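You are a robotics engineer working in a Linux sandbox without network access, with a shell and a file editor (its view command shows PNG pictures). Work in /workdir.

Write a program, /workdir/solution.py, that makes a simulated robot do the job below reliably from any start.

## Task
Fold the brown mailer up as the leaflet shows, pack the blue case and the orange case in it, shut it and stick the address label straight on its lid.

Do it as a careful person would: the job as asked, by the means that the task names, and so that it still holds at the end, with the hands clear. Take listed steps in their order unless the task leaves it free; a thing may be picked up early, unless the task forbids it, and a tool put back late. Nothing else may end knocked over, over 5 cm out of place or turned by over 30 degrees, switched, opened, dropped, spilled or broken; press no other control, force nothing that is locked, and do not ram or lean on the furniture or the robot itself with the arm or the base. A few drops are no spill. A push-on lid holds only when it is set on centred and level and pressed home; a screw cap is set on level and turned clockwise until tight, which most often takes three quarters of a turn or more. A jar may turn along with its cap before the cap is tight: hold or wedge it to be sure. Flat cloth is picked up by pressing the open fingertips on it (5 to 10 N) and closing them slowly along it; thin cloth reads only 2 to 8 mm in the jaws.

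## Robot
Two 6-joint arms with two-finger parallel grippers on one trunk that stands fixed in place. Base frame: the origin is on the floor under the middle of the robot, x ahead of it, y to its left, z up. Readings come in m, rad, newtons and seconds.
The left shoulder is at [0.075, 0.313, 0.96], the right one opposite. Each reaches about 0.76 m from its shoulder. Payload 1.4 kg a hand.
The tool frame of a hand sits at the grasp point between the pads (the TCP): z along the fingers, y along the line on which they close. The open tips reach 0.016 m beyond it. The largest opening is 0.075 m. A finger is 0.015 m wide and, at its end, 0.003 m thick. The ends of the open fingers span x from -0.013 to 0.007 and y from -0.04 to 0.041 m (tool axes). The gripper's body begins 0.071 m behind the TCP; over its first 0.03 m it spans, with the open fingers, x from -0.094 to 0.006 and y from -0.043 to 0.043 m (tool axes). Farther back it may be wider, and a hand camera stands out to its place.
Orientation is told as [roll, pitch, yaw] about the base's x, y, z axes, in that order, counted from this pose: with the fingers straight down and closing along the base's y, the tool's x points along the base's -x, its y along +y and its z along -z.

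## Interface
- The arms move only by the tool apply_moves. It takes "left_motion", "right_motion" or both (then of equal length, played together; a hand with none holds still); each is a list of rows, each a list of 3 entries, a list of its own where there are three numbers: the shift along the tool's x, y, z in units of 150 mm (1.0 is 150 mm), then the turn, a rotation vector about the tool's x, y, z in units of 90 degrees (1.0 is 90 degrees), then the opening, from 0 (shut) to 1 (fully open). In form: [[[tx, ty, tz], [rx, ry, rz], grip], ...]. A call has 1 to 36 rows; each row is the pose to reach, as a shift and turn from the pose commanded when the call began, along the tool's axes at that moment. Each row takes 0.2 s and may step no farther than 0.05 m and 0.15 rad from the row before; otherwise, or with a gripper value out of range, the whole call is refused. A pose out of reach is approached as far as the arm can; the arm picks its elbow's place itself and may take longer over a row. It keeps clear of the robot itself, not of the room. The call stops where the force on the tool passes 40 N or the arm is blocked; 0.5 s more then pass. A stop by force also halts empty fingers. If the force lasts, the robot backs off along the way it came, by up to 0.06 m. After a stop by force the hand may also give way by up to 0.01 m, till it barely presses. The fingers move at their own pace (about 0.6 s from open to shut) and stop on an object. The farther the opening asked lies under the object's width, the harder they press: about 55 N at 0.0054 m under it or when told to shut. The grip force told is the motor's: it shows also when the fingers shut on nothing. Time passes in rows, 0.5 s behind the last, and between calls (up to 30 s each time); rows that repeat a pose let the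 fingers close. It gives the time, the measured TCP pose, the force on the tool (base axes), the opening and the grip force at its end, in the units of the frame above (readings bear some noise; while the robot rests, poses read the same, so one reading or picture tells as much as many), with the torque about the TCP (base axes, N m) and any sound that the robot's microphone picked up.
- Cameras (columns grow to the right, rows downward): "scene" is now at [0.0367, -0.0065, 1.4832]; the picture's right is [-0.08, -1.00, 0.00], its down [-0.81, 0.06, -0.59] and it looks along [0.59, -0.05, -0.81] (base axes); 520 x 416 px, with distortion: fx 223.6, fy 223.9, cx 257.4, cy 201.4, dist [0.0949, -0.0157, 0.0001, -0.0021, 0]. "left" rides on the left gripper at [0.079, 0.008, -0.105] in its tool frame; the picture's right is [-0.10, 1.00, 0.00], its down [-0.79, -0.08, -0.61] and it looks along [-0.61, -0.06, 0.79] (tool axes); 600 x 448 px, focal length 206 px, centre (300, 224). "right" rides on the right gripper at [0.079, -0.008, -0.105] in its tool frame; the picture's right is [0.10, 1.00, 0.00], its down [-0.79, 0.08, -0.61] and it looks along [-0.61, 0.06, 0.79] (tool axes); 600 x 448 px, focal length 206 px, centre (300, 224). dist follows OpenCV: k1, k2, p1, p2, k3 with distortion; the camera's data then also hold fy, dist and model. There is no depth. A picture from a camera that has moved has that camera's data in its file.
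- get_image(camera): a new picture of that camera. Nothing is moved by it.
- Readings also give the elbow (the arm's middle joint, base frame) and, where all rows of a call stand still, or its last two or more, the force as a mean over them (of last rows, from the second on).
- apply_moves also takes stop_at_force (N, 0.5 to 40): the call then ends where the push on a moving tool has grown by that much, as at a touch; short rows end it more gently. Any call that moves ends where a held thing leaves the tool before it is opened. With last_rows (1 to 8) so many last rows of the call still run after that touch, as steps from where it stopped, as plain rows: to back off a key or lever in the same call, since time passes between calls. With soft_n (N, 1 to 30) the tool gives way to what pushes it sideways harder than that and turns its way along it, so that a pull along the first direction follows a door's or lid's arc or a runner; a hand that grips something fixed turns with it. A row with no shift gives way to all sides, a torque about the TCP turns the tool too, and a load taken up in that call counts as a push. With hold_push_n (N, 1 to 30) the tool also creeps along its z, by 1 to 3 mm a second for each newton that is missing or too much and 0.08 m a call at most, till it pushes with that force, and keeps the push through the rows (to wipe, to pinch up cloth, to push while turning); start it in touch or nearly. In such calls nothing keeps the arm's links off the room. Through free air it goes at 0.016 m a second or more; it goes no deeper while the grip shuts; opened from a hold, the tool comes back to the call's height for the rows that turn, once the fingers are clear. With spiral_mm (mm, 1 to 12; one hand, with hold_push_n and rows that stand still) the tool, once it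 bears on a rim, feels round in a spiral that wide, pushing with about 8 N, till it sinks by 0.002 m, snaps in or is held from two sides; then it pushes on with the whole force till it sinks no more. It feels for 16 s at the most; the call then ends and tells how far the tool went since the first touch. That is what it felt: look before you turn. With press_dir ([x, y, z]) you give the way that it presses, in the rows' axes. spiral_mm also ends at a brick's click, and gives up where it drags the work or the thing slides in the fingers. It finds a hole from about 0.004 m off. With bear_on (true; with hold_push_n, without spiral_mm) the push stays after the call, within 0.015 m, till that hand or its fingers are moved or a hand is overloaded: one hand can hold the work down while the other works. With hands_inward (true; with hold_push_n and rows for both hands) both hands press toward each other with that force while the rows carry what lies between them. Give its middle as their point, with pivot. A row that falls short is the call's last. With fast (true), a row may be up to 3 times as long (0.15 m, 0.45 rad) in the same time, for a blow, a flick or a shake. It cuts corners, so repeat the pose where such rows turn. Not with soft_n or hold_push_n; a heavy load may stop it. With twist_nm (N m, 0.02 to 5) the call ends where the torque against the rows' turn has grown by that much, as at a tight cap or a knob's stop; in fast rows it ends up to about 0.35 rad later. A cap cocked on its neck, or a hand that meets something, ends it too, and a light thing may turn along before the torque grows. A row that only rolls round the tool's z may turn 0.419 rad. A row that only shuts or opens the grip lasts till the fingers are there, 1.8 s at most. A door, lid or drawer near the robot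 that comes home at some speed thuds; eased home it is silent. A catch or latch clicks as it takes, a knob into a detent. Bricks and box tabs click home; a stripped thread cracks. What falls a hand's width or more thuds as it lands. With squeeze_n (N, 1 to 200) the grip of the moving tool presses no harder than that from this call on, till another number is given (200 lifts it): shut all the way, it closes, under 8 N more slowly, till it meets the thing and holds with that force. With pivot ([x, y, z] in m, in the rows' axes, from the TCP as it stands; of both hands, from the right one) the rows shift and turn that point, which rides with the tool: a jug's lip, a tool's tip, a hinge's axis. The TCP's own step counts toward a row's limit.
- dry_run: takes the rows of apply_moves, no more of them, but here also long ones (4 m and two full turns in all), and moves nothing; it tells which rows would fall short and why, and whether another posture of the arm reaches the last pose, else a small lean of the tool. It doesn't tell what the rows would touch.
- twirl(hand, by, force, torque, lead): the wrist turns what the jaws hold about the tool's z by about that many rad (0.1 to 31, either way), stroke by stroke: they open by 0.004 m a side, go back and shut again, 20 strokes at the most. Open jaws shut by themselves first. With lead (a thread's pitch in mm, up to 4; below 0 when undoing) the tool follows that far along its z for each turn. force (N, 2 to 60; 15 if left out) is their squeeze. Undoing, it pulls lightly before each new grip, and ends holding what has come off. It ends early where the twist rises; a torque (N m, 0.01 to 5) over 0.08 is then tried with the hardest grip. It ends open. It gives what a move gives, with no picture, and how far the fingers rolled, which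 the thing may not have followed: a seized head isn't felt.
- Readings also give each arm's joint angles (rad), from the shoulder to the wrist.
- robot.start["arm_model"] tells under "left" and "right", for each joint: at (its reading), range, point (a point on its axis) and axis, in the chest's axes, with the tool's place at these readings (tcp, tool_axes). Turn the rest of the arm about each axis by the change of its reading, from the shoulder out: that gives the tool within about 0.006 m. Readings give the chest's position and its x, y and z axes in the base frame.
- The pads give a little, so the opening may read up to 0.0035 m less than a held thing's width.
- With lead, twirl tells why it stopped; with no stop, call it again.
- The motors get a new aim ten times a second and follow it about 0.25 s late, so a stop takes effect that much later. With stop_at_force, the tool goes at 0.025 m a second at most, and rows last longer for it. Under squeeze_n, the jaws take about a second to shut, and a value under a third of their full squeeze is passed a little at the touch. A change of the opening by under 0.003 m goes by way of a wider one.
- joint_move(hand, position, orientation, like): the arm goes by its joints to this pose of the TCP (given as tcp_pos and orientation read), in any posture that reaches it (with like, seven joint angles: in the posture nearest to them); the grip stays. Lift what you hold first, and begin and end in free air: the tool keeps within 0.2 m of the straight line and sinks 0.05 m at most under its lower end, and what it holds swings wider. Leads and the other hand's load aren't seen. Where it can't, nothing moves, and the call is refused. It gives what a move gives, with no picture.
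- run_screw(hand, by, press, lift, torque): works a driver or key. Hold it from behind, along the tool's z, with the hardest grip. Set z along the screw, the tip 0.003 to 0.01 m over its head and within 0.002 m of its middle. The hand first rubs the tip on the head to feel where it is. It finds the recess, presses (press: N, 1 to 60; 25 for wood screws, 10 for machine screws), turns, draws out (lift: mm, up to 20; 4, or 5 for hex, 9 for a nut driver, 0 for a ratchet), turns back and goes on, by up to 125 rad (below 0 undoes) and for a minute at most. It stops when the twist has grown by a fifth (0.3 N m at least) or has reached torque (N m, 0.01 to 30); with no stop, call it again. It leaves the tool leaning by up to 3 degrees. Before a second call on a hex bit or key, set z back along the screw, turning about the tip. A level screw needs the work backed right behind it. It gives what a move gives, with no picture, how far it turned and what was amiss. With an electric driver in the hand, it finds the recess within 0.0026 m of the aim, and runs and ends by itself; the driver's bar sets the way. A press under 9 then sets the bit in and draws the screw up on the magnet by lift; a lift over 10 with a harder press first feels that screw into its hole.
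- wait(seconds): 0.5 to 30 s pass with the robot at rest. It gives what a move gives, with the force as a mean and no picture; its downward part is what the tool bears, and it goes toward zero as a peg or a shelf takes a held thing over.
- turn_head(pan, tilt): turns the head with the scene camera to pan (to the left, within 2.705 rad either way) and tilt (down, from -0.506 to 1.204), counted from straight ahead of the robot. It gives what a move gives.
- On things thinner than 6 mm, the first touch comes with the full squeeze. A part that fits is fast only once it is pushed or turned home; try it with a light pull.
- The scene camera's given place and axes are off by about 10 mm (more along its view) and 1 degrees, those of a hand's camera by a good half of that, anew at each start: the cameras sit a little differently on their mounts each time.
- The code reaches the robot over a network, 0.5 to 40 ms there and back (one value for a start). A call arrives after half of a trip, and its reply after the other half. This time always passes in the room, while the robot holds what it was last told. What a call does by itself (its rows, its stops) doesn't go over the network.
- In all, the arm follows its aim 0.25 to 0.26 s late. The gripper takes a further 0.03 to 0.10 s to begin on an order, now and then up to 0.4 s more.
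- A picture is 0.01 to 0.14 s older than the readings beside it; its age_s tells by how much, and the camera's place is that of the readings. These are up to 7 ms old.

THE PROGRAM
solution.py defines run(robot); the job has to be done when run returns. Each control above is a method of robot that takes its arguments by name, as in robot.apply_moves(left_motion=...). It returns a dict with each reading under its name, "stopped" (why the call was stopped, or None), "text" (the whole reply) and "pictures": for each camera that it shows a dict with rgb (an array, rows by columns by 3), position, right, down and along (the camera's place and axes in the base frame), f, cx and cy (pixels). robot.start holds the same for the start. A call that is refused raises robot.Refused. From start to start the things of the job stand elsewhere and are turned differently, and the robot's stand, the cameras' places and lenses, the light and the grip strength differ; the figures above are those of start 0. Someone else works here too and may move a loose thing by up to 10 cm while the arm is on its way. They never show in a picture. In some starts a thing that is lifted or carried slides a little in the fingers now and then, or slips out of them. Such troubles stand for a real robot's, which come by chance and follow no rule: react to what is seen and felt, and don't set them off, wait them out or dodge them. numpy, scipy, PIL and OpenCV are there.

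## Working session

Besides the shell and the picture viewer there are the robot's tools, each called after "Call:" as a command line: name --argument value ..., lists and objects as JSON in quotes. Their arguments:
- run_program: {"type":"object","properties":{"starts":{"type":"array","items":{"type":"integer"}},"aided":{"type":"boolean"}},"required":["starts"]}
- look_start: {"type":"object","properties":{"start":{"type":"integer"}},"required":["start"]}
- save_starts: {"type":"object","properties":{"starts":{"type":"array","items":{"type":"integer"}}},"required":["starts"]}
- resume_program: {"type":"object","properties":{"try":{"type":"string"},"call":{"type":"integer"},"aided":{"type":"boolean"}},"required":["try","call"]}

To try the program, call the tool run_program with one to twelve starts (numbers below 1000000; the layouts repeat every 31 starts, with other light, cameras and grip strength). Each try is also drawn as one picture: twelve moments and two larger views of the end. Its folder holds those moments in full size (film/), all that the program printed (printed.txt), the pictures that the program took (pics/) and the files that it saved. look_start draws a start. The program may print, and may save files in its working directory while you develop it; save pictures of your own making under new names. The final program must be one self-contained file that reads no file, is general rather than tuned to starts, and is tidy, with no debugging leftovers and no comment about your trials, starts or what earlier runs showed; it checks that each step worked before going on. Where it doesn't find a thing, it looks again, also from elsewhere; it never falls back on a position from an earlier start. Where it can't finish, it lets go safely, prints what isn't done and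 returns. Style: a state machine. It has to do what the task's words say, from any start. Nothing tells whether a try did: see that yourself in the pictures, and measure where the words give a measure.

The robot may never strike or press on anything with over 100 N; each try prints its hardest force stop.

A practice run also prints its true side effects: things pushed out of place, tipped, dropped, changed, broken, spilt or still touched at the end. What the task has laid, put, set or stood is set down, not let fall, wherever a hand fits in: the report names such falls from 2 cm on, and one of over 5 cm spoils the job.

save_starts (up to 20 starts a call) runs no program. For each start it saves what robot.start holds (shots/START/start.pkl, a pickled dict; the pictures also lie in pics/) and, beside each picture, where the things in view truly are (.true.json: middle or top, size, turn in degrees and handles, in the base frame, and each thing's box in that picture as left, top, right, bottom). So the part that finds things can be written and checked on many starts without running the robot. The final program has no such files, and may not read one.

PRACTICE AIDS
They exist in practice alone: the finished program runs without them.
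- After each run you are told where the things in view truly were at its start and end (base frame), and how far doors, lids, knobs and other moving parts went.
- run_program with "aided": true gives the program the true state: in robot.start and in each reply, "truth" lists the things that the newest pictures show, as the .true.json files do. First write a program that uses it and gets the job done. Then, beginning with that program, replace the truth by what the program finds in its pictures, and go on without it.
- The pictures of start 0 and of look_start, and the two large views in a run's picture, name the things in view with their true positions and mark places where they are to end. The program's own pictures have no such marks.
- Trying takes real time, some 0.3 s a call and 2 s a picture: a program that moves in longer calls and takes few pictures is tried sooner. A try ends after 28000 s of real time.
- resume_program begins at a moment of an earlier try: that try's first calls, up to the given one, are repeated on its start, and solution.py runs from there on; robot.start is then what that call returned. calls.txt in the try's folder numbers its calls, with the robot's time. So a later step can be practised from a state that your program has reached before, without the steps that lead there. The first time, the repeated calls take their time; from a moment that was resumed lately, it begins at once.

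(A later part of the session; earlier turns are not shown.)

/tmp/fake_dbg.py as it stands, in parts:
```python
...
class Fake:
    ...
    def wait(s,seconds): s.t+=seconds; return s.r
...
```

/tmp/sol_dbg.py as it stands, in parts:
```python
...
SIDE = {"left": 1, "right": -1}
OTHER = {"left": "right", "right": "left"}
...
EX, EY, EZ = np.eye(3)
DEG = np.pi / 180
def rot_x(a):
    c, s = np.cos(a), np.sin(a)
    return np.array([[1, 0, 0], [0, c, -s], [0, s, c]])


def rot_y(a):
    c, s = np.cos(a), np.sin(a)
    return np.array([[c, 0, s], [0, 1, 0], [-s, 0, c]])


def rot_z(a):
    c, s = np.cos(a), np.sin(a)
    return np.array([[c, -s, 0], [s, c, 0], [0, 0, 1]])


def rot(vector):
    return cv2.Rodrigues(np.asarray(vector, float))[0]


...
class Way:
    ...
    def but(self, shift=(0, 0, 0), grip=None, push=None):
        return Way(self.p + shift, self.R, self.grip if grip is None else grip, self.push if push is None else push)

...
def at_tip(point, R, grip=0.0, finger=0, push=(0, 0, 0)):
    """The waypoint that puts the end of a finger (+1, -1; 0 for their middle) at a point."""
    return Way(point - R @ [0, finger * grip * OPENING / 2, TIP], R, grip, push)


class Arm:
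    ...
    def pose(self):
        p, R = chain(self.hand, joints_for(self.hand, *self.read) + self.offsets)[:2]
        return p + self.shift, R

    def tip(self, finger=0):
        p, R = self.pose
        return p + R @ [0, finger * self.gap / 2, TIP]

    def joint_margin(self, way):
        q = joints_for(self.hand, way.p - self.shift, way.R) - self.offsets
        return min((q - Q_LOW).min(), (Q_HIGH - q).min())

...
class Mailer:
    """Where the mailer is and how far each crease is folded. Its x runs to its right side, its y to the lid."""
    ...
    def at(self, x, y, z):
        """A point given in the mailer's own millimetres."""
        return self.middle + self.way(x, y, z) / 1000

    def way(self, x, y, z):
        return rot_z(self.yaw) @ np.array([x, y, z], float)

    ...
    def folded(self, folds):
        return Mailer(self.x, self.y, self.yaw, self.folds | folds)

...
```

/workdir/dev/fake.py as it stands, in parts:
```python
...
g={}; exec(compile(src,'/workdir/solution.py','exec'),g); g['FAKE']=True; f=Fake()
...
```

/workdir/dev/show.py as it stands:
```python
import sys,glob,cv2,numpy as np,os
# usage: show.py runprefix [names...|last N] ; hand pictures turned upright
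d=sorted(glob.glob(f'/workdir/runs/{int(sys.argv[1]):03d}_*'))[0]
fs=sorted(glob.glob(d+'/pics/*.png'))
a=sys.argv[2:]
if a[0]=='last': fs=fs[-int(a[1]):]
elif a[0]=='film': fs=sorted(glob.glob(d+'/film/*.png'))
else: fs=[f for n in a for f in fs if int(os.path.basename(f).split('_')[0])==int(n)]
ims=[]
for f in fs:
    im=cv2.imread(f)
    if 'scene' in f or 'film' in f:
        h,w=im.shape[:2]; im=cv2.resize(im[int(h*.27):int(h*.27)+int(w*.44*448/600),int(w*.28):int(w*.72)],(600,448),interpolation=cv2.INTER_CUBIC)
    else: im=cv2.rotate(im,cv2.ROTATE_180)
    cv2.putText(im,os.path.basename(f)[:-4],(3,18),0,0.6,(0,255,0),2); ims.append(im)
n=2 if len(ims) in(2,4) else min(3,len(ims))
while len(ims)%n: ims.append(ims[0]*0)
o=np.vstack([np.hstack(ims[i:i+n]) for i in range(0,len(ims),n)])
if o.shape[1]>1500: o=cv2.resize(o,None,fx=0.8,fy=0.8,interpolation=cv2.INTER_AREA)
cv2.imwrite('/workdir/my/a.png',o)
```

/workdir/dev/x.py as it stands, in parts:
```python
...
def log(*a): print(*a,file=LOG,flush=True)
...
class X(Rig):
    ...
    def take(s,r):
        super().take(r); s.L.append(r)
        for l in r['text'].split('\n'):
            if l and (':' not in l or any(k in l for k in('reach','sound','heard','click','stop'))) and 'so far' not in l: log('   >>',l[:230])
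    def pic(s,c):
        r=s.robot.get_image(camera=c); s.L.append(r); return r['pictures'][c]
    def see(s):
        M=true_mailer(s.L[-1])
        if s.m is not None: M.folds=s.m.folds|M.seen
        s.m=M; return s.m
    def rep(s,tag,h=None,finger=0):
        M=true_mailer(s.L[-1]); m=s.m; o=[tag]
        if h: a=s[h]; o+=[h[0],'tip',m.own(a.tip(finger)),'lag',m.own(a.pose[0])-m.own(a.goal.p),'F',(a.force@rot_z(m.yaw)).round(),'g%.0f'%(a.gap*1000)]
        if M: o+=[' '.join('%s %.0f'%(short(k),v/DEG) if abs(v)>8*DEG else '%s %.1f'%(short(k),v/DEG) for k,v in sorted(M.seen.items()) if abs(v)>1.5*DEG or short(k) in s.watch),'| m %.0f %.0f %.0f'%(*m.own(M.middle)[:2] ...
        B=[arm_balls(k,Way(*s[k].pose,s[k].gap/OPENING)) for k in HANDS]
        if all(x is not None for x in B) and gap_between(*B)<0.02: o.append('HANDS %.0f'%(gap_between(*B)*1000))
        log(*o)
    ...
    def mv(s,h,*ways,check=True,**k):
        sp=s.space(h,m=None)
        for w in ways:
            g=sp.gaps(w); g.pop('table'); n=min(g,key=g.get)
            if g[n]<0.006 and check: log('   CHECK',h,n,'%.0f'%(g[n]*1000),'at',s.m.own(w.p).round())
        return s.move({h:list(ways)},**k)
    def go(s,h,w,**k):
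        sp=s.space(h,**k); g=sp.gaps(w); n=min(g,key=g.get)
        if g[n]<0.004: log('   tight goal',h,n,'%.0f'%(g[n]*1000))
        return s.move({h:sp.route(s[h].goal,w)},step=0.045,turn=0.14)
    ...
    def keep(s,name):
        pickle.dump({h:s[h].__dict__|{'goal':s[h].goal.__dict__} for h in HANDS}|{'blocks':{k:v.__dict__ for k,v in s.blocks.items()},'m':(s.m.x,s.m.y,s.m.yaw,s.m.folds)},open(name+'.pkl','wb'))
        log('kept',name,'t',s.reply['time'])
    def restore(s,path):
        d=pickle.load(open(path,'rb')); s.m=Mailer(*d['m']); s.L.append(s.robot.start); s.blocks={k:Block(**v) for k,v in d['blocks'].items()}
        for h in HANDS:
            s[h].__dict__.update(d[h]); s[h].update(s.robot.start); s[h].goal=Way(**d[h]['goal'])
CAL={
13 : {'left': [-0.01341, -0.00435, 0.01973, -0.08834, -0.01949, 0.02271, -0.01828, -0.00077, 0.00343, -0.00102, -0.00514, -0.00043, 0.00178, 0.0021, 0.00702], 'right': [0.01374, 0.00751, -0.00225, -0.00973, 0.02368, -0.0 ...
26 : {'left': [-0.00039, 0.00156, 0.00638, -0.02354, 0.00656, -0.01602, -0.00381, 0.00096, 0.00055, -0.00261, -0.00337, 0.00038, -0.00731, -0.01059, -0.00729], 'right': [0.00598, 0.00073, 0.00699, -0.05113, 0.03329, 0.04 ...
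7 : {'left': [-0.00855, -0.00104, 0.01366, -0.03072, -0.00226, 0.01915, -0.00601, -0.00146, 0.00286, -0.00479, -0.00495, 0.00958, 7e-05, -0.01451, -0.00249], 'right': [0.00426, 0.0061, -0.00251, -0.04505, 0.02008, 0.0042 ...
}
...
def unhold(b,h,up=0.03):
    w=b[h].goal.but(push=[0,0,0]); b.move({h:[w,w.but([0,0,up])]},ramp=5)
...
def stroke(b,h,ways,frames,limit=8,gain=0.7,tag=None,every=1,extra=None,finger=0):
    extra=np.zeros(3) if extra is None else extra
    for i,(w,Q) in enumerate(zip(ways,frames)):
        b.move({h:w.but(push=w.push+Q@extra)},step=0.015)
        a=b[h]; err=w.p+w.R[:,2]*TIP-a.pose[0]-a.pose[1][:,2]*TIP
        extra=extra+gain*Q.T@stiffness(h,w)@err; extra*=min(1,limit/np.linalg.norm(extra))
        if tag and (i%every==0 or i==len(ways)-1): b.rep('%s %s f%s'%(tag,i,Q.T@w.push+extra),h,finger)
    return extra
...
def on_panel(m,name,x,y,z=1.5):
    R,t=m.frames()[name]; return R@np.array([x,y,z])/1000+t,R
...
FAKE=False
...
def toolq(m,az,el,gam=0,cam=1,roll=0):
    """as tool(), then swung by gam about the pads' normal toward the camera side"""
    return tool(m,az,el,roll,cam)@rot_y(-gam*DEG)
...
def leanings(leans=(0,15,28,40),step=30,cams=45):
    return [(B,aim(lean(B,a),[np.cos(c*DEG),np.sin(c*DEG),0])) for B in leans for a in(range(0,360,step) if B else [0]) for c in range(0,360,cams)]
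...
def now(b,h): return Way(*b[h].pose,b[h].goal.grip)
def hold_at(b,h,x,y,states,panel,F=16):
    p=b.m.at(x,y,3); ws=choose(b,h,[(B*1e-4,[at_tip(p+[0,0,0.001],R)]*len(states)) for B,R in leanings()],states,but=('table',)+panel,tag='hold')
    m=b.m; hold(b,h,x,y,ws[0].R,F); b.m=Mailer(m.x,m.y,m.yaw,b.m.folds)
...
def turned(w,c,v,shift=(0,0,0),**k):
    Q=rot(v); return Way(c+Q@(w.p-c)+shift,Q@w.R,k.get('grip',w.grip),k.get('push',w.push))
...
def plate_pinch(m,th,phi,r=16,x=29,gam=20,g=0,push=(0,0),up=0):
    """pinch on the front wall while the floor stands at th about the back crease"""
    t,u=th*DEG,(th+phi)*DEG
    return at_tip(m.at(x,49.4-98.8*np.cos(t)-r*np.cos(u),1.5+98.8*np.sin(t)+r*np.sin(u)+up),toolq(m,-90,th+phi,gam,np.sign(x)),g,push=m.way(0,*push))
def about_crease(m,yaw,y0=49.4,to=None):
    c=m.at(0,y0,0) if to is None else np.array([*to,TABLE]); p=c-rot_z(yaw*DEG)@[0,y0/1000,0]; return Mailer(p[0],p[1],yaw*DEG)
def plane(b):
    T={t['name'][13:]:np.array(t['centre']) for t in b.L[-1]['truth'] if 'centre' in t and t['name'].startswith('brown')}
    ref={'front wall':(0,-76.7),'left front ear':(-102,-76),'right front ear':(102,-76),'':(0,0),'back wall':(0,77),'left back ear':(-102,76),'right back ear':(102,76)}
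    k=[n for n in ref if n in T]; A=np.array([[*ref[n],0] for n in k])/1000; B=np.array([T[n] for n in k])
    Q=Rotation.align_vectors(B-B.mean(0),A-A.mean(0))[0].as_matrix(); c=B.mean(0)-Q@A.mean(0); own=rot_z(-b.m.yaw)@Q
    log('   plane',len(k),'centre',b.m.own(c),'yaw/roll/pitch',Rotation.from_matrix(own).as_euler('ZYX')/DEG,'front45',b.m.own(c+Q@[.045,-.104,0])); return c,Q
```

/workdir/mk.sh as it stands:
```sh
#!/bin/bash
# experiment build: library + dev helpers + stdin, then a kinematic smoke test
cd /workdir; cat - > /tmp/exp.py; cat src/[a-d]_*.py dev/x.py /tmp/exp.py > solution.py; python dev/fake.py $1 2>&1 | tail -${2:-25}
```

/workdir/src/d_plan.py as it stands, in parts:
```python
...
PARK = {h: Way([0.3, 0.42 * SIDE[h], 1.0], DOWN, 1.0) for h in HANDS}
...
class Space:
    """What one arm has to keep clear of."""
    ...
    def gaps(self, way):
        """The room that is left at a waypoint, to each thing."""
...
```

View /workdir/my/a.png

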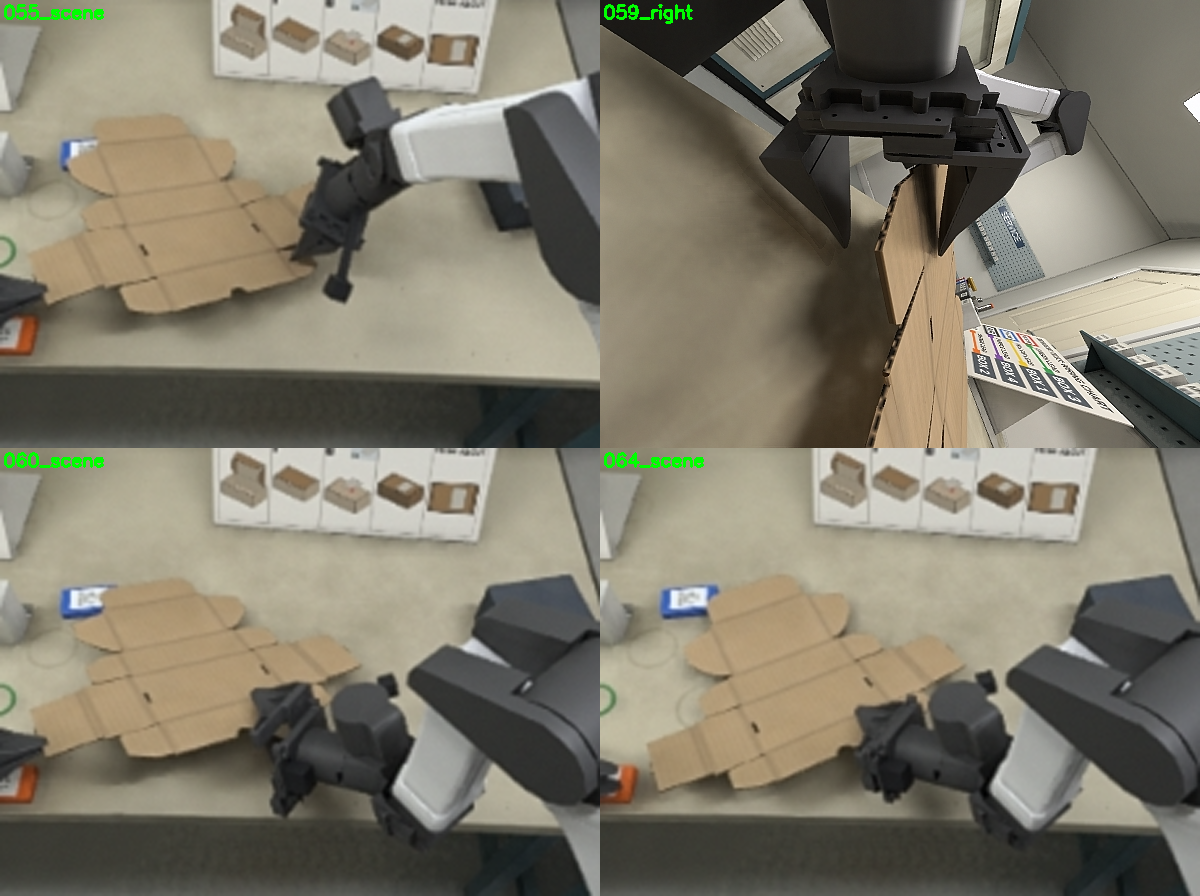

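```bash
cd /workdir; cat > /tmp/e3.py <<'E'
def run(robot):
    b=X(robot,CAL[13]); b.restore('/workdir/runs/046_start13/under.pkl'); b.watch=('front','back'); m0=b.m
    m=b.m=Mailer(0.44,0.11,-57*DEG)
    R=toolq(m,-95,27,35,1); b.go('right',at_tip(m.at(50,-150,100),R,.9),m=m0)
    w=b['left'].goal; w1=turned(w,m0.middle,EZ*(m.yaw-m0.yaw),m.middle-m0.middle)
    w2=at_tip(m.at(-187,-20,100),rot(m.way(-22*DEG,0,0))@toolq(m,180,5,0,1),0,push=[0,0,.3])
    b.mv('left',w.but([0,0,.03]),w1.but([0,0,.04]),w2,step=0.02); b.pic('scene'); b.rep('lifted','left')
    c,Q=plane(b) if not FAKE else (m.at(-4,3,50),rot_z(m.yaw-.08)@rot_y(.31)@rot_x(-.21))
    G=at_tip(c+Q@[.042,-.076,0],R,.9)
    b.mv('right',G.but(-R[:,2]*.055),G,step=0.015); b.pic('scene'); b.rep('around','right')
    b.mv('right',G.but(grip=.16),rest=1); b.pic('scene'); b.rep('loose','right')
    w=b['left'].goal; b.mv('left',w.but(grip=.6),rest=1); b.mv('right',G.but(grip=0),rest=2); b.mv('left',w.but(-w.R[:,2]*.04,grip=.6)); b.pic('scene'); b.rep('handed','right'); b.keep('handed')
    if not FAKE: c,Q=plane(b); g=Q.T@(b['right'].tip()-c)*1000; z=Q.T@b['right'].pose[1][:,2]; log('grasp',g,z*100)
    else: g=[42,-74]; z=[-.55,.8]
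    m=b.m=Mailer(0.425,0.08,-66*DEG); gam=np.arctan2(-z[0],z[1])/DEG; log('gam',gam)
    P=lambda *a,**k:plate_pinch(b.m,*a,x=g[0],gam=gam,r=-49.4-g[1],**k); mv=lambda *w,**k:b.mv('right',*w,**k)
    mv(P(20,8,up=10),step=0.015); b.pic('scene'); b.rep('low','right')
    hold_at(b,'left',-25,80,[(m,P(20,8)),(m,P(82,2))],('back','lid')); b.m=m; b.rep('held','right')
    for th in (35,60,82):
        mv(P(th,3,push=2*np.array([np.sin(th*DEG),np.cos(th*DEG)])+th/20*np.array([np.cos(th*DEG),-np.sin(th*DEG)])),step=0.015); b.rep('plate %d'%th,'right')
    unhold(b,'left',0.02); b.m=m; b.go('left',PARK['left'],m=None); b.pic('scene'); b.rep('alone','right'); b.keep('plate')
    mv(P(84,2,up=10)); ws=[]
    for k in np.linspace(0,1,7): b.m=about_crease(m,-66-84*k,to=m.at(0,49.4,0)[:2]*(1-k)+k*np.array([.41,.11])); ws.append(P(86,2,up=10))
    mv(*ws); b.pic('scene'); b.rep('spun','right')
    for th,f in((88,(0,-2)),(95,(1.5,-6)),(108,(1,-6)),(120,(0,-6)),(132,(-1,-5)),(143,(-1.5,-5)),(152,(-1.5,-5))):
        mv(P(th,0,push=f),step=0.012); b.rep('plate %d'%th,'right')
    b.take(robot.wait(seconds=6)); b.pic('scene'); b.rep('held','right'); b.keep('over')
    mv(P(120,0,push=(0,-3)),P(90,0,up=8)); b.rep('back','right'); m2=b.m; ws=[]
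    for k in np.linspace(0,1,6): b.m=about_crease(m2,-150+72*k,to=m2.at(0,49.4,0)[:2]*(1-k**4)+k**4*np.array([.48,.06])); ws.append(P(84-36*k**.5,2,up=10))
    mv(*ws); mv(P(36,4,up=4),P(20,24,push=(0,-2)),P(0,52,push=(0,-3)),P(0,75,push=(0,-4)),P(0,92,push=(0,-5)),step=0.015); b.pic('scene'); b.rep('up','right'); b.keep('walls')
E
./mk.sh < /tmp/e3.py
```

```text
   CHECK left trunk -2 at [-243.  -18.  105.]
   CHECK right joints -6 at [ 51.  36. 147.]
   CHECK right joints -83 at [-34. 138. 148.]
fake time 61
```

```bash
cd /workdir; sed -i 's/mv(P(84,2,up=10)); ws=\[\]/mv(P(76,2,up=5)); ws=[]/; s/ws.append(P(86,2,up=10))/ws.append(P(76+10*k,2,up=8))/; s/Mailer(0.44,0.11,-57\*DEG)/Mailer(0.445,0.11,-58*DEG)/' /tmp/e3.py; ./mk.sh < /tmp/e3.py
```

```text
   CHECK left trunk 2 at [-243.  -18.  105.]
fake time 61
```

Call:
resume_program --try "runs/046_start13" --call 36 --aided true

```text
start 13: the program ran to its end; ended at 158 s after 37 calls; force stops 0; side effects: pin mailer front is still touched; picture: runs/053_start13/film.png
truly, at the start (base frame, m): brown mailer middle [0.431, -0.007, 0.741], turned -88.0 degrees; blue case middle [0.578, 0.268, 0.748], turned 11.0 degrees; brown mailer inside top [0.435, -0.006, 0.743], turned -88.0 degrees; orange case middle [0.593, 0.175, 0.748], turned 90.0 degrees; address label middle [0.512, -0.339, 0.815], turned -79.0 degrees; brown mailer right front ear middle [0.359, -0.11, 0.741], turned to -0.0 degrees (shut 90.0, open 0.0); brown mailer right outer wall middle [0.434, -0.118, 0.741], turned to -0.0 degrees (shut 90.0, open 0.0); brown mailer front wall middle [0.354, -0.009, 0.741], turned to 0.0 degrees (shut 90.0, open 0.0); brown mailer right wall top middle [0.435, -0.148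, 0.741], turned to -0.0 degrees (shut 90.0, open 0.0); brown mailer left front ear middle [0.352, 0.092, 0.741], turned to -0.0 degrees (shut 90.0, open 0.0); brown mailer right inner wall middle [0.436, -0.178, 0.741], turned to -0.0 degrees (shut 90.0, open 0.0); brown mailer left inner wall middle [0.426, 0.165, 0.741], turned to -0.0 degrees (shut 90.0, open 0.0); brown mailer left wall top middle [0.427, 0.135, 0.741], turned to -0.0 degrees (shut 90.0, open 0.0); brown mailer left outer wall middle [0.428, 0.104, 0.741], turned to -0.0 degrees (shut 90.0, open 0.0); brown mailer right back ear middle [0.51, -0.106, 0.741], turned to 0.0 degrees (shut 90.0, open 0.0); brown mailer back wall middle [0.508, -0.004, 0.741], turned to -0.0 degrees (shut 90.0, open 0.0)
truly, at the end (base frame, m): brown mailer middle [0.435, 0.055, 0.741], turned -78.0 degrees; blue case middle [0.61, 0.298, 0.748], turned 9.0 degrees; brown mailer inside top [0.439, 0.056, 0.743], turned -78.0 degrees; orange case middle [0.327, 0.348, 0.751], turned 1.0 degrees; brown mailer right front ear middle [0.409, -0.054, 0.768], turned to 1.2 degrees (shut 90.0, open 0.0); brown mailer front wall middle [0.386, 0.044, 0.769], turned to 90.2 degrees (shut 90.0, open 0.0); brown mailer right outer wall middle [0.458, -0.053, 0.742], turned to 0.3 degrees (shut 90.0, open 0.0); brown mailer right wall top middle [0.465, -0.084, 0.742], turned to 1.0 degrees (shut 90.0, open 0.0); brown mailer right back ear middle [0.512, -0.032, 0.766], turned to 0.1 degrees (shut 90.0, open 0.0); brown mailer back wall middle [0.491, 0.067, 0.768], turned to 72.0 degrees (shut 90.0, open 0.0); brown mailer right inner wall middle [0.471, -0.113, 0.743], turned to 0.8 degrees (shut 90.0, open 0.0); brown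 mailer left front ear middle [0.365, 0.143, 0.768], turned to 0.1 degrees (shut 90.0, open 0.0); brown mailer right lid wing middle [0.533, -0.017, 0.84], turned to 0.7 degrees (shut 90.0, open 0.0); brown mailer lid middle [0.514, 0.072, 0.84], turned to 0.5 degrees (shut 90.0, open 0.0); brown mailer left outer wall middle [0.411, 0.163, 0.742], turned to 0.6 degrees (shut 90.0, open 0.0); brown mailer left back ear middle [0.469, 0.166, 0.766], turned to 0.1 degrees (shut 90.0, open 0.0)
truly, parts that move: brown mailer right front ear turns from 90 (shut) to 0 (open) degrees: -0 at the start, -0 to 1.4 on the way, 1.2 at the end; brown mailer right outer wall turns from 90 (shut) to 0 (open) degrees: -0 at the start, -1.5 to 1.9 on the way, 0.3 at the end; brown mailer front wall turns from 90 (shut) to 0 (open) degrees: 0 at the start, -3.9 to 90.2 on the way, 90.2 at the end; brown mailer right wall top turns from 90 (shut) to 0 (open) degrees: -0 at the start, -0.1 to 1.2 on the way, 1 at the end; brown mailer left front ear turns from 90 (shut) to 0 (open) degrees: -0 at the start, -0 to 0.1 on the way, 0.1 at the end; brown mailer right inner wall turns from 90 (shut) to 0 (open) degrees: -0 at the start, -0 to 0.9 on the way, 0.8 at the end; brown mailer left inner wall turns from 90 (shut) to 0 (open) degrees: -0 at the start, -1.8 to 6.5 on the way, 0.3 at the end; brown mailer left wall top turns from 90 (shut) to 0 (open) degrees: -0 at the start, -1.8 to 6.1 on the way, 0.5 at the end
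```

```bash
cd /workdir; ./l; python dev/show.py 53 last 9
```

```text
lifted l tip [-187.7  -16.4   99.3] lag [-0.7  3.5 -0.7] F [1. 0. 1.] g2 front 0.1 li -1.6 lt -1.6 | m 6 13 -3 z68 t20
   plane 5 centre [ 5.5 13.2 69.6] yaw/roll/pitch [ -2.8   8.  -18. ] front45 [ 49.8 -87.9  95.2]
around r tip [ 46.  -61.8  87.2] lag [-0.9 -0.7  0.1] F [-1. -1.  0.] g67 back 4.2 front 0.1 li -1.8 lo -1.8 lt -1.8 | m 5 -2 -4 z72 t22
loose r tip [ 46.  -60.9  85.6] lag [-0.9  0.2 -1.4] F [-1. -1.  0.] g12 back 4.1 front 0.1 li -1.6 lo -1.8 lt -1.6 | m 5 -2 -4 z73 t21
   CHECK left trunk 2 at [-243.  -18.  105.]
handed r tip [ 46.  -60.2  86.8] lag [-0.9  0.9 -0.3] F [-0. -1.  0.] g2 back 5.3 front 7.6 | m 4 -3 -2 z67 t19
kept handed t 110.0
   plane 7 centre [ 4.2 -2.7 70.2] yaw/roll/pitch [ -1.6   2.  -19.4] front45 [  47.7 -102.   103.1]
grasp [ 42.7 -59.1  -1.6] [-51.3  85.1 -11.2]
gam 31.076501241778622
low r tip [ 41.4 -51.   55.1] lag [-1.2  1.   5. ] F [-0.  1.  0.] g2 back 6.6 front 9 | m -4 5 1 z35 t17
chose hold left gap 20 ok lean 15 az 60 cam 136
hold l tip [-19.3  80.3   3.7] lag [5.5 0.1 0.7] F [ 1.  1. 17.] g0 back 19 front 5.0 lid 3.7 | m -5 -1 1 z23 t23
held r tip [ 40.4 -54.2  48.6] lag [-2.2 -2.  -1.2] F [-2.  4.  0.] g2 back 19 front 5.0 lid 3.7 | m -5 -1 1 z23 t23
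plate 35 r tip [ 41.1 -43.2  63.7] lag [-1.5 -3.9 -0.4] F [ 2. -7.  0.] g2 back 33 front 5.0 | m -5 3 1 z28 t33
plate 60 r tip [40.6 -3.5 96.3] lag [-2.1  0.9  0.5] F [ 2. -6.  2.] g2 back 61 front 0.7 lo 1.8 | m -5 22 1 z44 t61
plate 82 r tip [ 39.6  35.7 108. ] lag [-3.2  0.8 -1. ] F [ 1. -4.  3.] g2 back 84 front -0.3 lo 1.8 | m -6 41 2 z50 t84
alone r tip [ 43.6  45.3 105.7] lag [ 0.8 10.1 -3.4] F [-0. -2.  1.] g2 back 74 front 7.6 | m -2 60 1 z48 t75
kept plate t 128.4
spun r tip [ 41.   43.9 118.5] lag [-1.7  1.5  0.6] F [0. 1. 1.] g2 back 71 front 8 lid 5.4 | m -5 56 0 z59 t78
plate 88 r tip [ 44.7  45.3 108.3] lag [ 2.  -0.4 -1.6] F [-2. -2.  4.] g2 back 77 front 10 | m -0 57 0 z49 t77
plate 95 r tip [ 44.8  62.2 109. ] lag [ 2.   3.1 -0.5] F [-1. -1.  5.] g2 back 85 front 9 | m -1 65 0 z50 t85
plate 108 r tip [ 45.5  88.4 107.9] lag [2.8 5.2 3.3] F [-2.  0.  9.] g2 back 99 front 7.9 ro 1.9 | m -0 79 -1 z50 t99
plate 120 r tip [ 44.2 108.9  95.2] lag [ 1.5  5.1 -0.2] F [1. 1. 7.] g2 back 118 front 0.3 | m -3 85 -1 z44 t119
plate 132 r tip [ 43.9 121.9  78. ] lag [ 1.2 -0.3 -4.1] F [1. 1. 3.] g2 back 135 front -3.9 | m -3 85 -1 z36 t135
plate 143 r tip [ 43.9 133.6  69.8] lag [ 1.1 -2.3  2.9] F [0. 1. 6.] g2 back 138 front -0.4 lid 6.8 | m -3 89 0 z36 t145
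plate 152 r tip [ 43.3 143.2  61.5] lag [ 0.5 -1.7  8.7] F [0. 2. 8.] g2 back 139 front 0.7 lid 14 rbe -3.1 | m -2 93 0 z36 t153
held r tip [ 43.3 143.2  61.5] lag [ 0.5 -1.7  8.7] F [-0.  1.  8.] g2 back 140 front 0.5 lid 13 rbe -5.4 | m -3 93 0 z36 t154
kept over t 147.4
back r tip [ 45.4  48.6 116. ] lag [ 2.7 -0.8 -2.1] F [-0. -1. -2.] g2 back 88 front -0.5 | m 0 49 0 z55 t90
up r tip [ 41.8 -47.8  10.7] lag [-0.9  1.2 -0.6] F [ 0. -1.  4.] g2 back 72 front 90 | m -4 4 0 
kept walls t 157.6
73 157.6 s get_image
```

View /workdir/my/a.png

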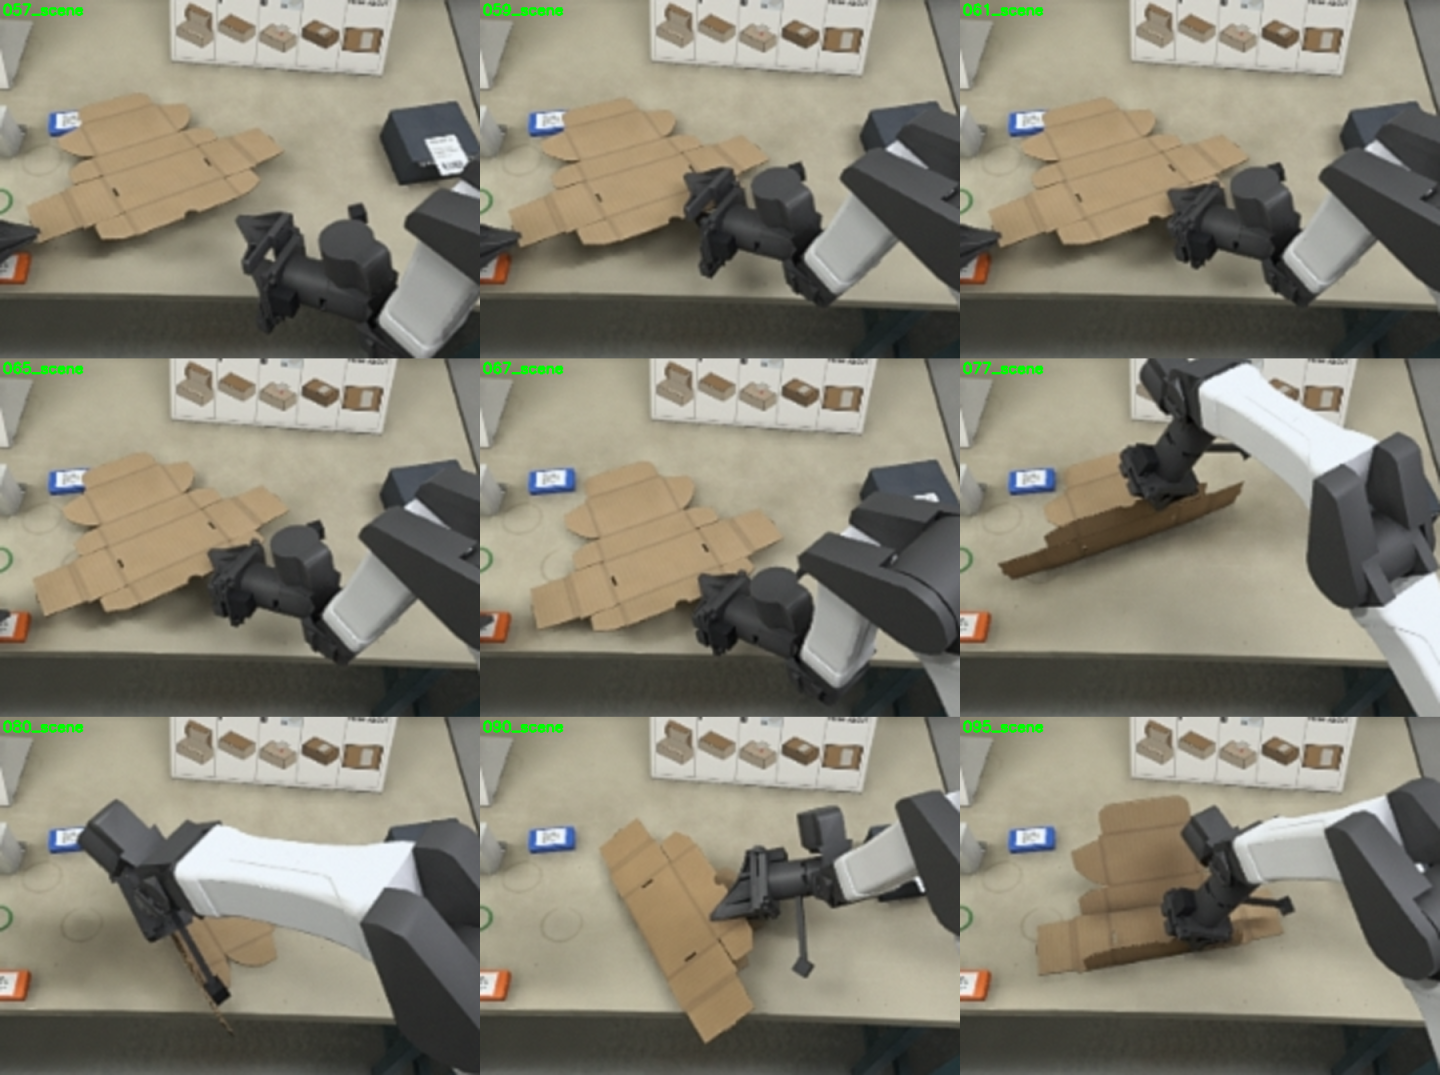

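```bash
cd /workdir; cat >> dev/x.py <<'E'
def ear_tip(m,h,wall,phi,r=31,up=27,off=4.5):
    s=-SIDE[h]; k=1 if wall=='back' else -1; n='%s %s ear'%(h,wall); M=m.folded({n:phi*DEG}); p,Q=on_panel(M,n,s*(80+r),k*(49.4+up),-off); return p,Q,M,n
def pick(b,h,pts,states,touch,cands,tag='',cap=0.015,g=0):
    best=(-9,); sps=[Space(b[h],b.blocks,M,now(b,OTHER[h])) for M in states]
    for cost,R in sorted(cands,key=lambda c:c[0]):
        if cap-cost<=best[0]: break
        ws=[at_tip(p,R,g) for p in pts]
        if min(b[h].joint_margin(w) for w in ws)*0.4-cost<best[0]: continue
        lo,why=cap,'ok'
        for i,(sp,w) in enumerate(zip(sps,ws)):
            G={k:v+(0.014 if k in touch else 0) for k,v in sp.gaps(w).items()}; n=min(G,key=G.get)
            if G[n]<lo: lo,why=G[n],(i,n)
            if lo-cost<best[0]: break
        else: best=(lo-cost,R,lo,why)
    R=best[1]; d=-R[:,2]@rot_z(b.m.yaw); c=R[:,0]@rot_z(b.m.yaw)
    log('picked',tag,h,'gap %.0f'%(best[2]*1000),best[3],'own lean %.0f az %.0f cam %.0f'%(np.arccos(d[2])/DEG,np.arctan2(d[1],d[0])/DEG,np.arctan2(c[1],c[0])/DEG)); return R
def fold_ear(b,h,wall,top=158,T=2.3):
    m=b.m; A=(-22,0,35,70,105,135,top); E=[ear_tip(m,h,wall,a) for a in A]; n=E[0][3]
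    R=pick(b,h,[e[0] for e in E],[m]+[e[2] for e in E[1:]],(n,),[(B*2e-5,R) for B,R in leanings((20,30,40,50),20,20)],tag=n)
    W=lambda a,T:at_tip(ear_tip(m,h,wall,a)[0],R,0,push=ear_tip(m,h,wall,a)[1][:,2]*T)
    b.go(h,W(-30,0)); b.mv(h,W(-5,0),W(12,T),W(30,T),step=0.012); b.rep('ear 30',h)
    A=(60,90,120,140,top,top); stroke(b,h,[W(a,T) for a in A],[ear_tip(m,h,wall,a)[1] for a in A],limit=3,tag='ear')
    b.take(b.robot.wait(seconds=3)); b.pic('scene'); b.rep('held',h)
    b.mv(h,W(130,T*.4),W(100,0),W(70,0),W(70,0).but(-R[:,2]*.03),step=0.015); b.pic('scene'); b.rep('released',h); b.m=m.folded({n:88*DEG})
E
./mk.sh v <<'E'
def run(robot):
    b=X(robot,CAL[13]); b.restore('/workdir/runs/053_start13/walls.pkl'); b.watch=('front','back')
    b.mv('right',b['right'].goal.but(push=[0,0,-10])); b.pic('scene'); b.see(); b.m=b.m.folded({'front':90*DEG,'back':72*DEG})
    fold_ear(b,'left','back'); fold_ear(b,'left','front'); b.keep('ears'); b.pic('left')
E
```

```text
picked left back ear left gap 10 (2, 'left back ear') own lean 30 az -162 cam -8
   tight goal left left back ear 1
ear 30 l tip [-101.6   34.6   33.3] lag [  7.8 -12.7   2.8] F [-0.  0. -0.] g0  | m 0 0 0 
ear 0 f[ 0.5 -0.5  0.7] l tip [-91.1  27.   39.7] lag [ 9.1 -7.7  5. ] F [-0.  0. -0.] g0  | m 0 0 0 
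ear 1 f[ 0.5 -0.6  0.5] l tip [-84.6  28.6  38.1] lag [1.4 0.2 1.3] F [-0.  0. -0.] g0  | m 0 0 0 
ear 2 f[-0.1  0.7 -0.6] l tip [-70.1  32.4  33. ] lag [-0.2  2.9 -3.3] F [-0.  0. -0.] g0  | m 0 0 0 
ear 3 f[ 0.3  0.8 -0.6] l tip [-57.   33.9  35.9] lag [ 2.9 -0.4  1.1] F [-0.  0. -0.] g0  | m 0 0 0 
ear 4 f[ 0.5  0.9 -0.5] l tip [-51.9  42.7  33.2] lag [1.6 1.3 0.7] F [-0.  0. -0.] g0  | m 0 0 0 
ear 5 f[ 0.4  0.9 -0.5] l tip [-53.5  45.1  33.3] lag [0.  3.6 0.8] F [-0.  0. -0.] g0  | m 0 0 0 
held l tip [-53.5  45.1  33.3] lag [0.  3.6 0.8] F [-0.  0. -0.] g0  | m 0 0 0 
released l tip [-111.5   25.5   63. ] lag [-1.  -1.8  1.4] F [-0.  0. -0.] g0  | m 0 0 0 
picked left front ear left gap 10 (1, 'left front ear') own lean 20 az 138 cam 2
ear 30 l tip [-103.1  -22.8   31.8] lag [ 6.2 15.5  3.3] F [-0.  0. -0.] g0  | m 0 0 0 
ear 0 f[-0.4 -0.5  0.3] l tip [-89.1 -16.1  32.7] lag [10.9  9.   4.1] F [-0.  0. -0.] g0  | m 0 0 0 
ear 1 f[-0.1 -0.9 -0.3] l tip [-82.9 -15.3  29. ] lag [3.  3.  0.5] F [-0.  0. -0.] g0  | m 0 0 0 
ear 2 f[ 0.1 -1.  -0.4] l tip [-68.  -17.6  29.2] lag [1.7 1.9 0.7] F [-0.  0. -0.] g0  | m 0 0 0 
ear 3 f[ 0.3 -1.  -0.4] l tip [-59.  -23.2  29.1] lag [1.  1.6 0.6] F [-0.  0. -0.] g0  | m 0 0 0 
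ear 4 f[-0.   0.2 -0.1] l tip [-52.4 -30.4  32.2] lag [1.  1.6 3.7] F [-0.  0. -0.] g0  | m 0 0 0 
ear 5 f[ 0.1 -0.2 -0.2] l tip [-54.  -32.4  27.2] lag [-0.4 -0.3 -1.2] F [-0.  0. -0.] g0  | m 0 0 0 
held l tip [-54.  -32.4  27.2] lag [-0.4 -0.3 -1.2] F [-0.  0. -0.] g0  | m 0 0 0 
released l tip [-104.7  -12.5   60.2] lag [-0.8  2.8  3.5] F [-0.  0. -0.] g0  | m 0 0 0 
kept ears t 0.0
fake time 32
```

Call:
resume_program --try "runs/053_start13" --call 73 --aided true

```text
start 13: the program ran to its end; ended at 197 s after 27 calls; force stops 0; side effects: pin mailer front is still touched; picture: runs/054_start13/film.png
truly, at the start (base frame, m): brown mailer middle [0.431, -0.007, 0.741], turned -88.0 degrees; blue case middle [0.578, 0.268, 0.748], turned 11.0 degrees; brown mailer inside top [0.435, -0.006, 0.743], turned -88.0 degrees; orange case middle [0.593, 0.175, 0.748], turned 90.0 degrees; address label middle [0.512, -0.339, 0.815], turned -79.0 degrees; brown mailer right front ear middle [0.359, -0.11, 0.741], turned to -0.0 degrees (shut 90.0, open 0.0); brown mailer right outer wall middle [0.434, -0.118, 0.741], turned to -0.0 degrees (shut 90.0, open 0.0); brown mailer front wall middle [0.354, -0.009, 0.741], turned to 0.0 degrees (shut 90.0, open 0.0); brown mailer right wall top middle [0.435, -0.148, 0.741], turned to -0.0 degrees (shut 90.0, open 0.0); brown mailer left front ear middle [0.352, 0.092, 0.741], turned to -0.0 degrees (shut 90.0, open 0.0); brown mailer right inner wall middle [0.436, -0.178, 0.741], turned to -0.0 degrees (shut 90.0, open 0.0); brown mailer left inner wall middle [0.426, 0.165, 0.741], turned to -0.0 degrees (shut 90.0, open 0.0); brown mailer left wall top middle [0.427, 0.135, 0.741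], turned to -0.0 degrees (shut 90.0, open 0.0); brown mailer left outer wall middle [0.428, 0.104, 0.741], turned to -0.0 degrees (shut 90.0, open 0.0); brown mailer right back ear middle [0.51, -0.106, 0.741], turned to 0.0 degrees (shut 90.0, open 0.0); brown mailer back wall middle [0.508, -0.004, 0.741], turned to -0.0 degrees (shut 90.0, open 0.0)
truly, at the end (base frame, m): brown mailer middle [0.437, 0.041, 0.741], turned -79.0 degrees; blue case middle [0.61, 0.298, 0.748], turned 9.0 degrees; brown mailer inside top [0.441, 0.042, 0.743], turned -79.0 degrees; orange case middle [0.327, 0.348, 0.751], turned 1.0 degrees; brown mailer right front ear middle [0.409, -0.067, 0.767], turned to 1.2 degrees (shut 90.0, open 0.0); brown mailer front wall middle [0.39, 0.032, 0.769], turned to 92.2 degrees (shut 90.0, open 0.0); brown mailer left front ear middle [0.394, 0.119, 0.767], turned to 78.6 degrees (shut 90.0, open 0.0); brown mailer left outer wall middle [0.416, 0.15, 0.742], turned to 0.5 degrees (shut 90.0, open 0.0); brown mailer left back ear middle [0.465, 0.149, 0.768], turned to 15.0 degrees (shut 90.0, open 0.0); brown mailer left wall top middle [0.41, 0.181, 0.742], turned to 0.4 degrees (shut 90.0, open 0.0); brown mailer right outer wall middle [0.458, -0.068, 0.742], turned to 0.2 degrees (shut 90.0, open 0.0); brown mailer left lid wing middle [0.485, 0.144, 0.843], turned to 1.4 degrees (shut 90.0, open 0.0); brown mailer left inner wall middle [0.405, 0.21, 0.743], turned to 0.3 degrees (shut 90.0, open 0.0); brown mailer right wall top middle [0.464, -0.098, 0.742], turned to 0.9 degrees (shut 90.0, open 0.0); brown mailer right back ear middle [0.509, -0.048, 0.767], turned to 0.1 degrees (shut 90.0, open 0.0); brown mailer back wall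 middle [0.49, 0.052, 0.769], turned to 80.9 degrees (shut 90.0, open 0.0)
truly, parts that move: brown mailer right front ear turns from 90 (shut) to 0 (open) degrees: -0 at the start, -0 to 1.4 on the way, 1.2 at the end; brown mailer right outer wall turns from 90 (shut) to 0 (open) degrees: -0 at the start, -1.5 to 1.9 on the way, 0.2 at the end; brown mailer front wall turns from 90 (shut) to 0 (open) degrees: 0 at the start, -3.9 to 92.5 on the way, 92.2 at the end; brown mailer right wall top turns from 90 (shut) to 0 (open) degrees: -0 at the start, -0.1 to 1.2 on the way, 0.9 at the end; brown mailer left front ear turns from 90 (shut) to 0 (open) degrees: -0 at the start, -0 to 137.5 on the way, 78.6 at the end; brown mailer right inner wall turns from 90 (shut) to 0 (open) degrees: -0 at the start, -0 to 0.9 on the way, 0.8 at the end; brown mailer left inner wall turns from 90 (shut) to 0 (open) degrees: -0 at the start, -1.8 to 6.5 on the way, 0.3 at the end; brown mailer left wall top turns from 90 (shut) to 0 (open) degrees: -0 at the start, -1.8 to 6.1 on the way, 0.4 at the end
```

```bash
cd /workdir; ./l; python dev/show.py 54 last 6
```

```text
picked left back ear left gap 10 (2, 'left back ear') own lean 30 az -162 cam -8
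   tight goal left left back ear 1
ear 30 l tip [-106.6   41.1   28.4] lag [ 3.  -6.4 -2. ] F [-1.  3. -2.] g0 back 92 front 91 lbe 19 | m 0 0 0 
ear 0 f[-0.6  0.5  2.3] l tip [-101.4   36.4   33.2] lag [-0.6  1.3 -1.4] F [-2.  2. -1.] g0 back 92 front 91 lbe 33 | m 0 0 0 
ear 1 f[-1.4 -0.2  3.8] l tip [-92.6  40.1  37.7] lag [-6.4 11.3  1. ] F [-5.  2. -0.] g0 back 92 front 91 lbe 35 | m 1 -0 0 
ear 2 f[-2.3 -0.8  4.1] l tip [-79.3  46.4  37.5] lag [-9.3 16.1  1. ] F [-7.  1. -0.] g0 back 92 front 92 lbe 35 lw 4.7 | m 12 2 -2 
ear 3 f[-2.5 -1.1  3.6] l tip [-72.1  55.2  37.1] lag [-11.6  19.7   2.3] F [-9.  2.  1.] g0 back 91 front 92 lbe 31 lw 4.4 | m 17 4 -4 
ear 4 f[-2.7 -1.1  2.9] l tip [-69.4  63.5  32.6] lag [-15.3  21.1   0.2] F [-8.  0.  0.] g0 back 89 front 92 lbe 19 lw -1.8 | m 17 4 -4 
ear 5 f[-2.7 -1.2  2.6] l tip [-69.   63.2  33.1] lag [-14.9  20.7   0.7] F [-7.  1.  3.] g0 back 89 front 92 lbe 19 lw -1.8 | m 17 4 -4 
held l tip [-68.7  63.1  32.8] lag [-14.6  20.7   0.4] F [-7.  2.  2.] g0 back 89 front 92 lbe 20 lw -1.8 | m 18 4 -5 
released l tip [-111.2   26.7   60.9] lag [-0.7 -0.7 -0.6] F [ 1.  1. -1.] g0 back 81 front 92 lbe 15 | m 14 -1 -1 
picked left front ear left gap 10 (1, 'left front ear') own lean 20 az 138 cam 2
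ear 30 l tip [-105.3  -35.    29.1] lag [4.3 3.8 0.6] F [-1. -2. -0.] g0 back 81 front 92 lbe 15 lfe 31 | m 14 -1 -1 
ear 0 f[-0.3 -0.2  1.5] l tip [-95.8 -23.5  30.3] lag [4.6 1.9 1.8] F [-1. -3. -0.] g0 back 81 front 92 lbe 15 lfe 53 | m 14 -1 -1 
ear 1 f[-0.4  0.   1.1] l tip [-82.7 -18.3  30.5] lag [3.1 0.1 2. ] F [-2. -1.  0.] g0 back 81 front 92 lbe 15 lfe 75 | m 14 -1 -1 
ear 2 f[-0.6  0.2  1. ] l tip [-70.  -21.8  28.6] lag [-0.4 -2.  -0. ] F [-1.  0. -0.] g0 back 81 front 92 lbe 15 lfe 96 | m 14 -1 -1 
ear 3 f[-0.3 -0.5  0.7] l tip [-59.2 -25.3  27.1] lag [ 0.8 -0.4 -1.4] F [ 0.  1. -0.] g0 back 81 front 92 lbe 15 lfe 120 | m 14 -1 -1 
ear 4 f[-0.1 -0.8  0.9] l tip [-53.4 -30.5  27.7] lag [-0.   1.7 -0.8] F [-0.  2.  0.] g0 back 81 front 92 lbe 15 lfe 137 | m 14 -1 -1 
ear 5 f[-0.2 -0.8  0.9] l tip [-54.  -32.2  28.2] lag [-0.5  0.1 -0.3] F [-1.  1. -0.] g0 back 81 front 92 lbe 15 lfe 137 | m 14 -1 -1 
held l tip [-53.9 -32.2  28.3] lag [-0.4  0.  -0.2] F [-0.  1. -1.] g0 back 81 front 92 lbe 15 lfe 138 | m 14 -1 -1 
released l tip [-103.1  -14.3   56. ] lag [ 0.8  1.2 -0.7] F [-0. -0.  0.] g0 back 81 front 92 lbe 15 lfe 79 | m 14 -1 -1 
kept ears t 197.1
100 197.1 s get_image
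```

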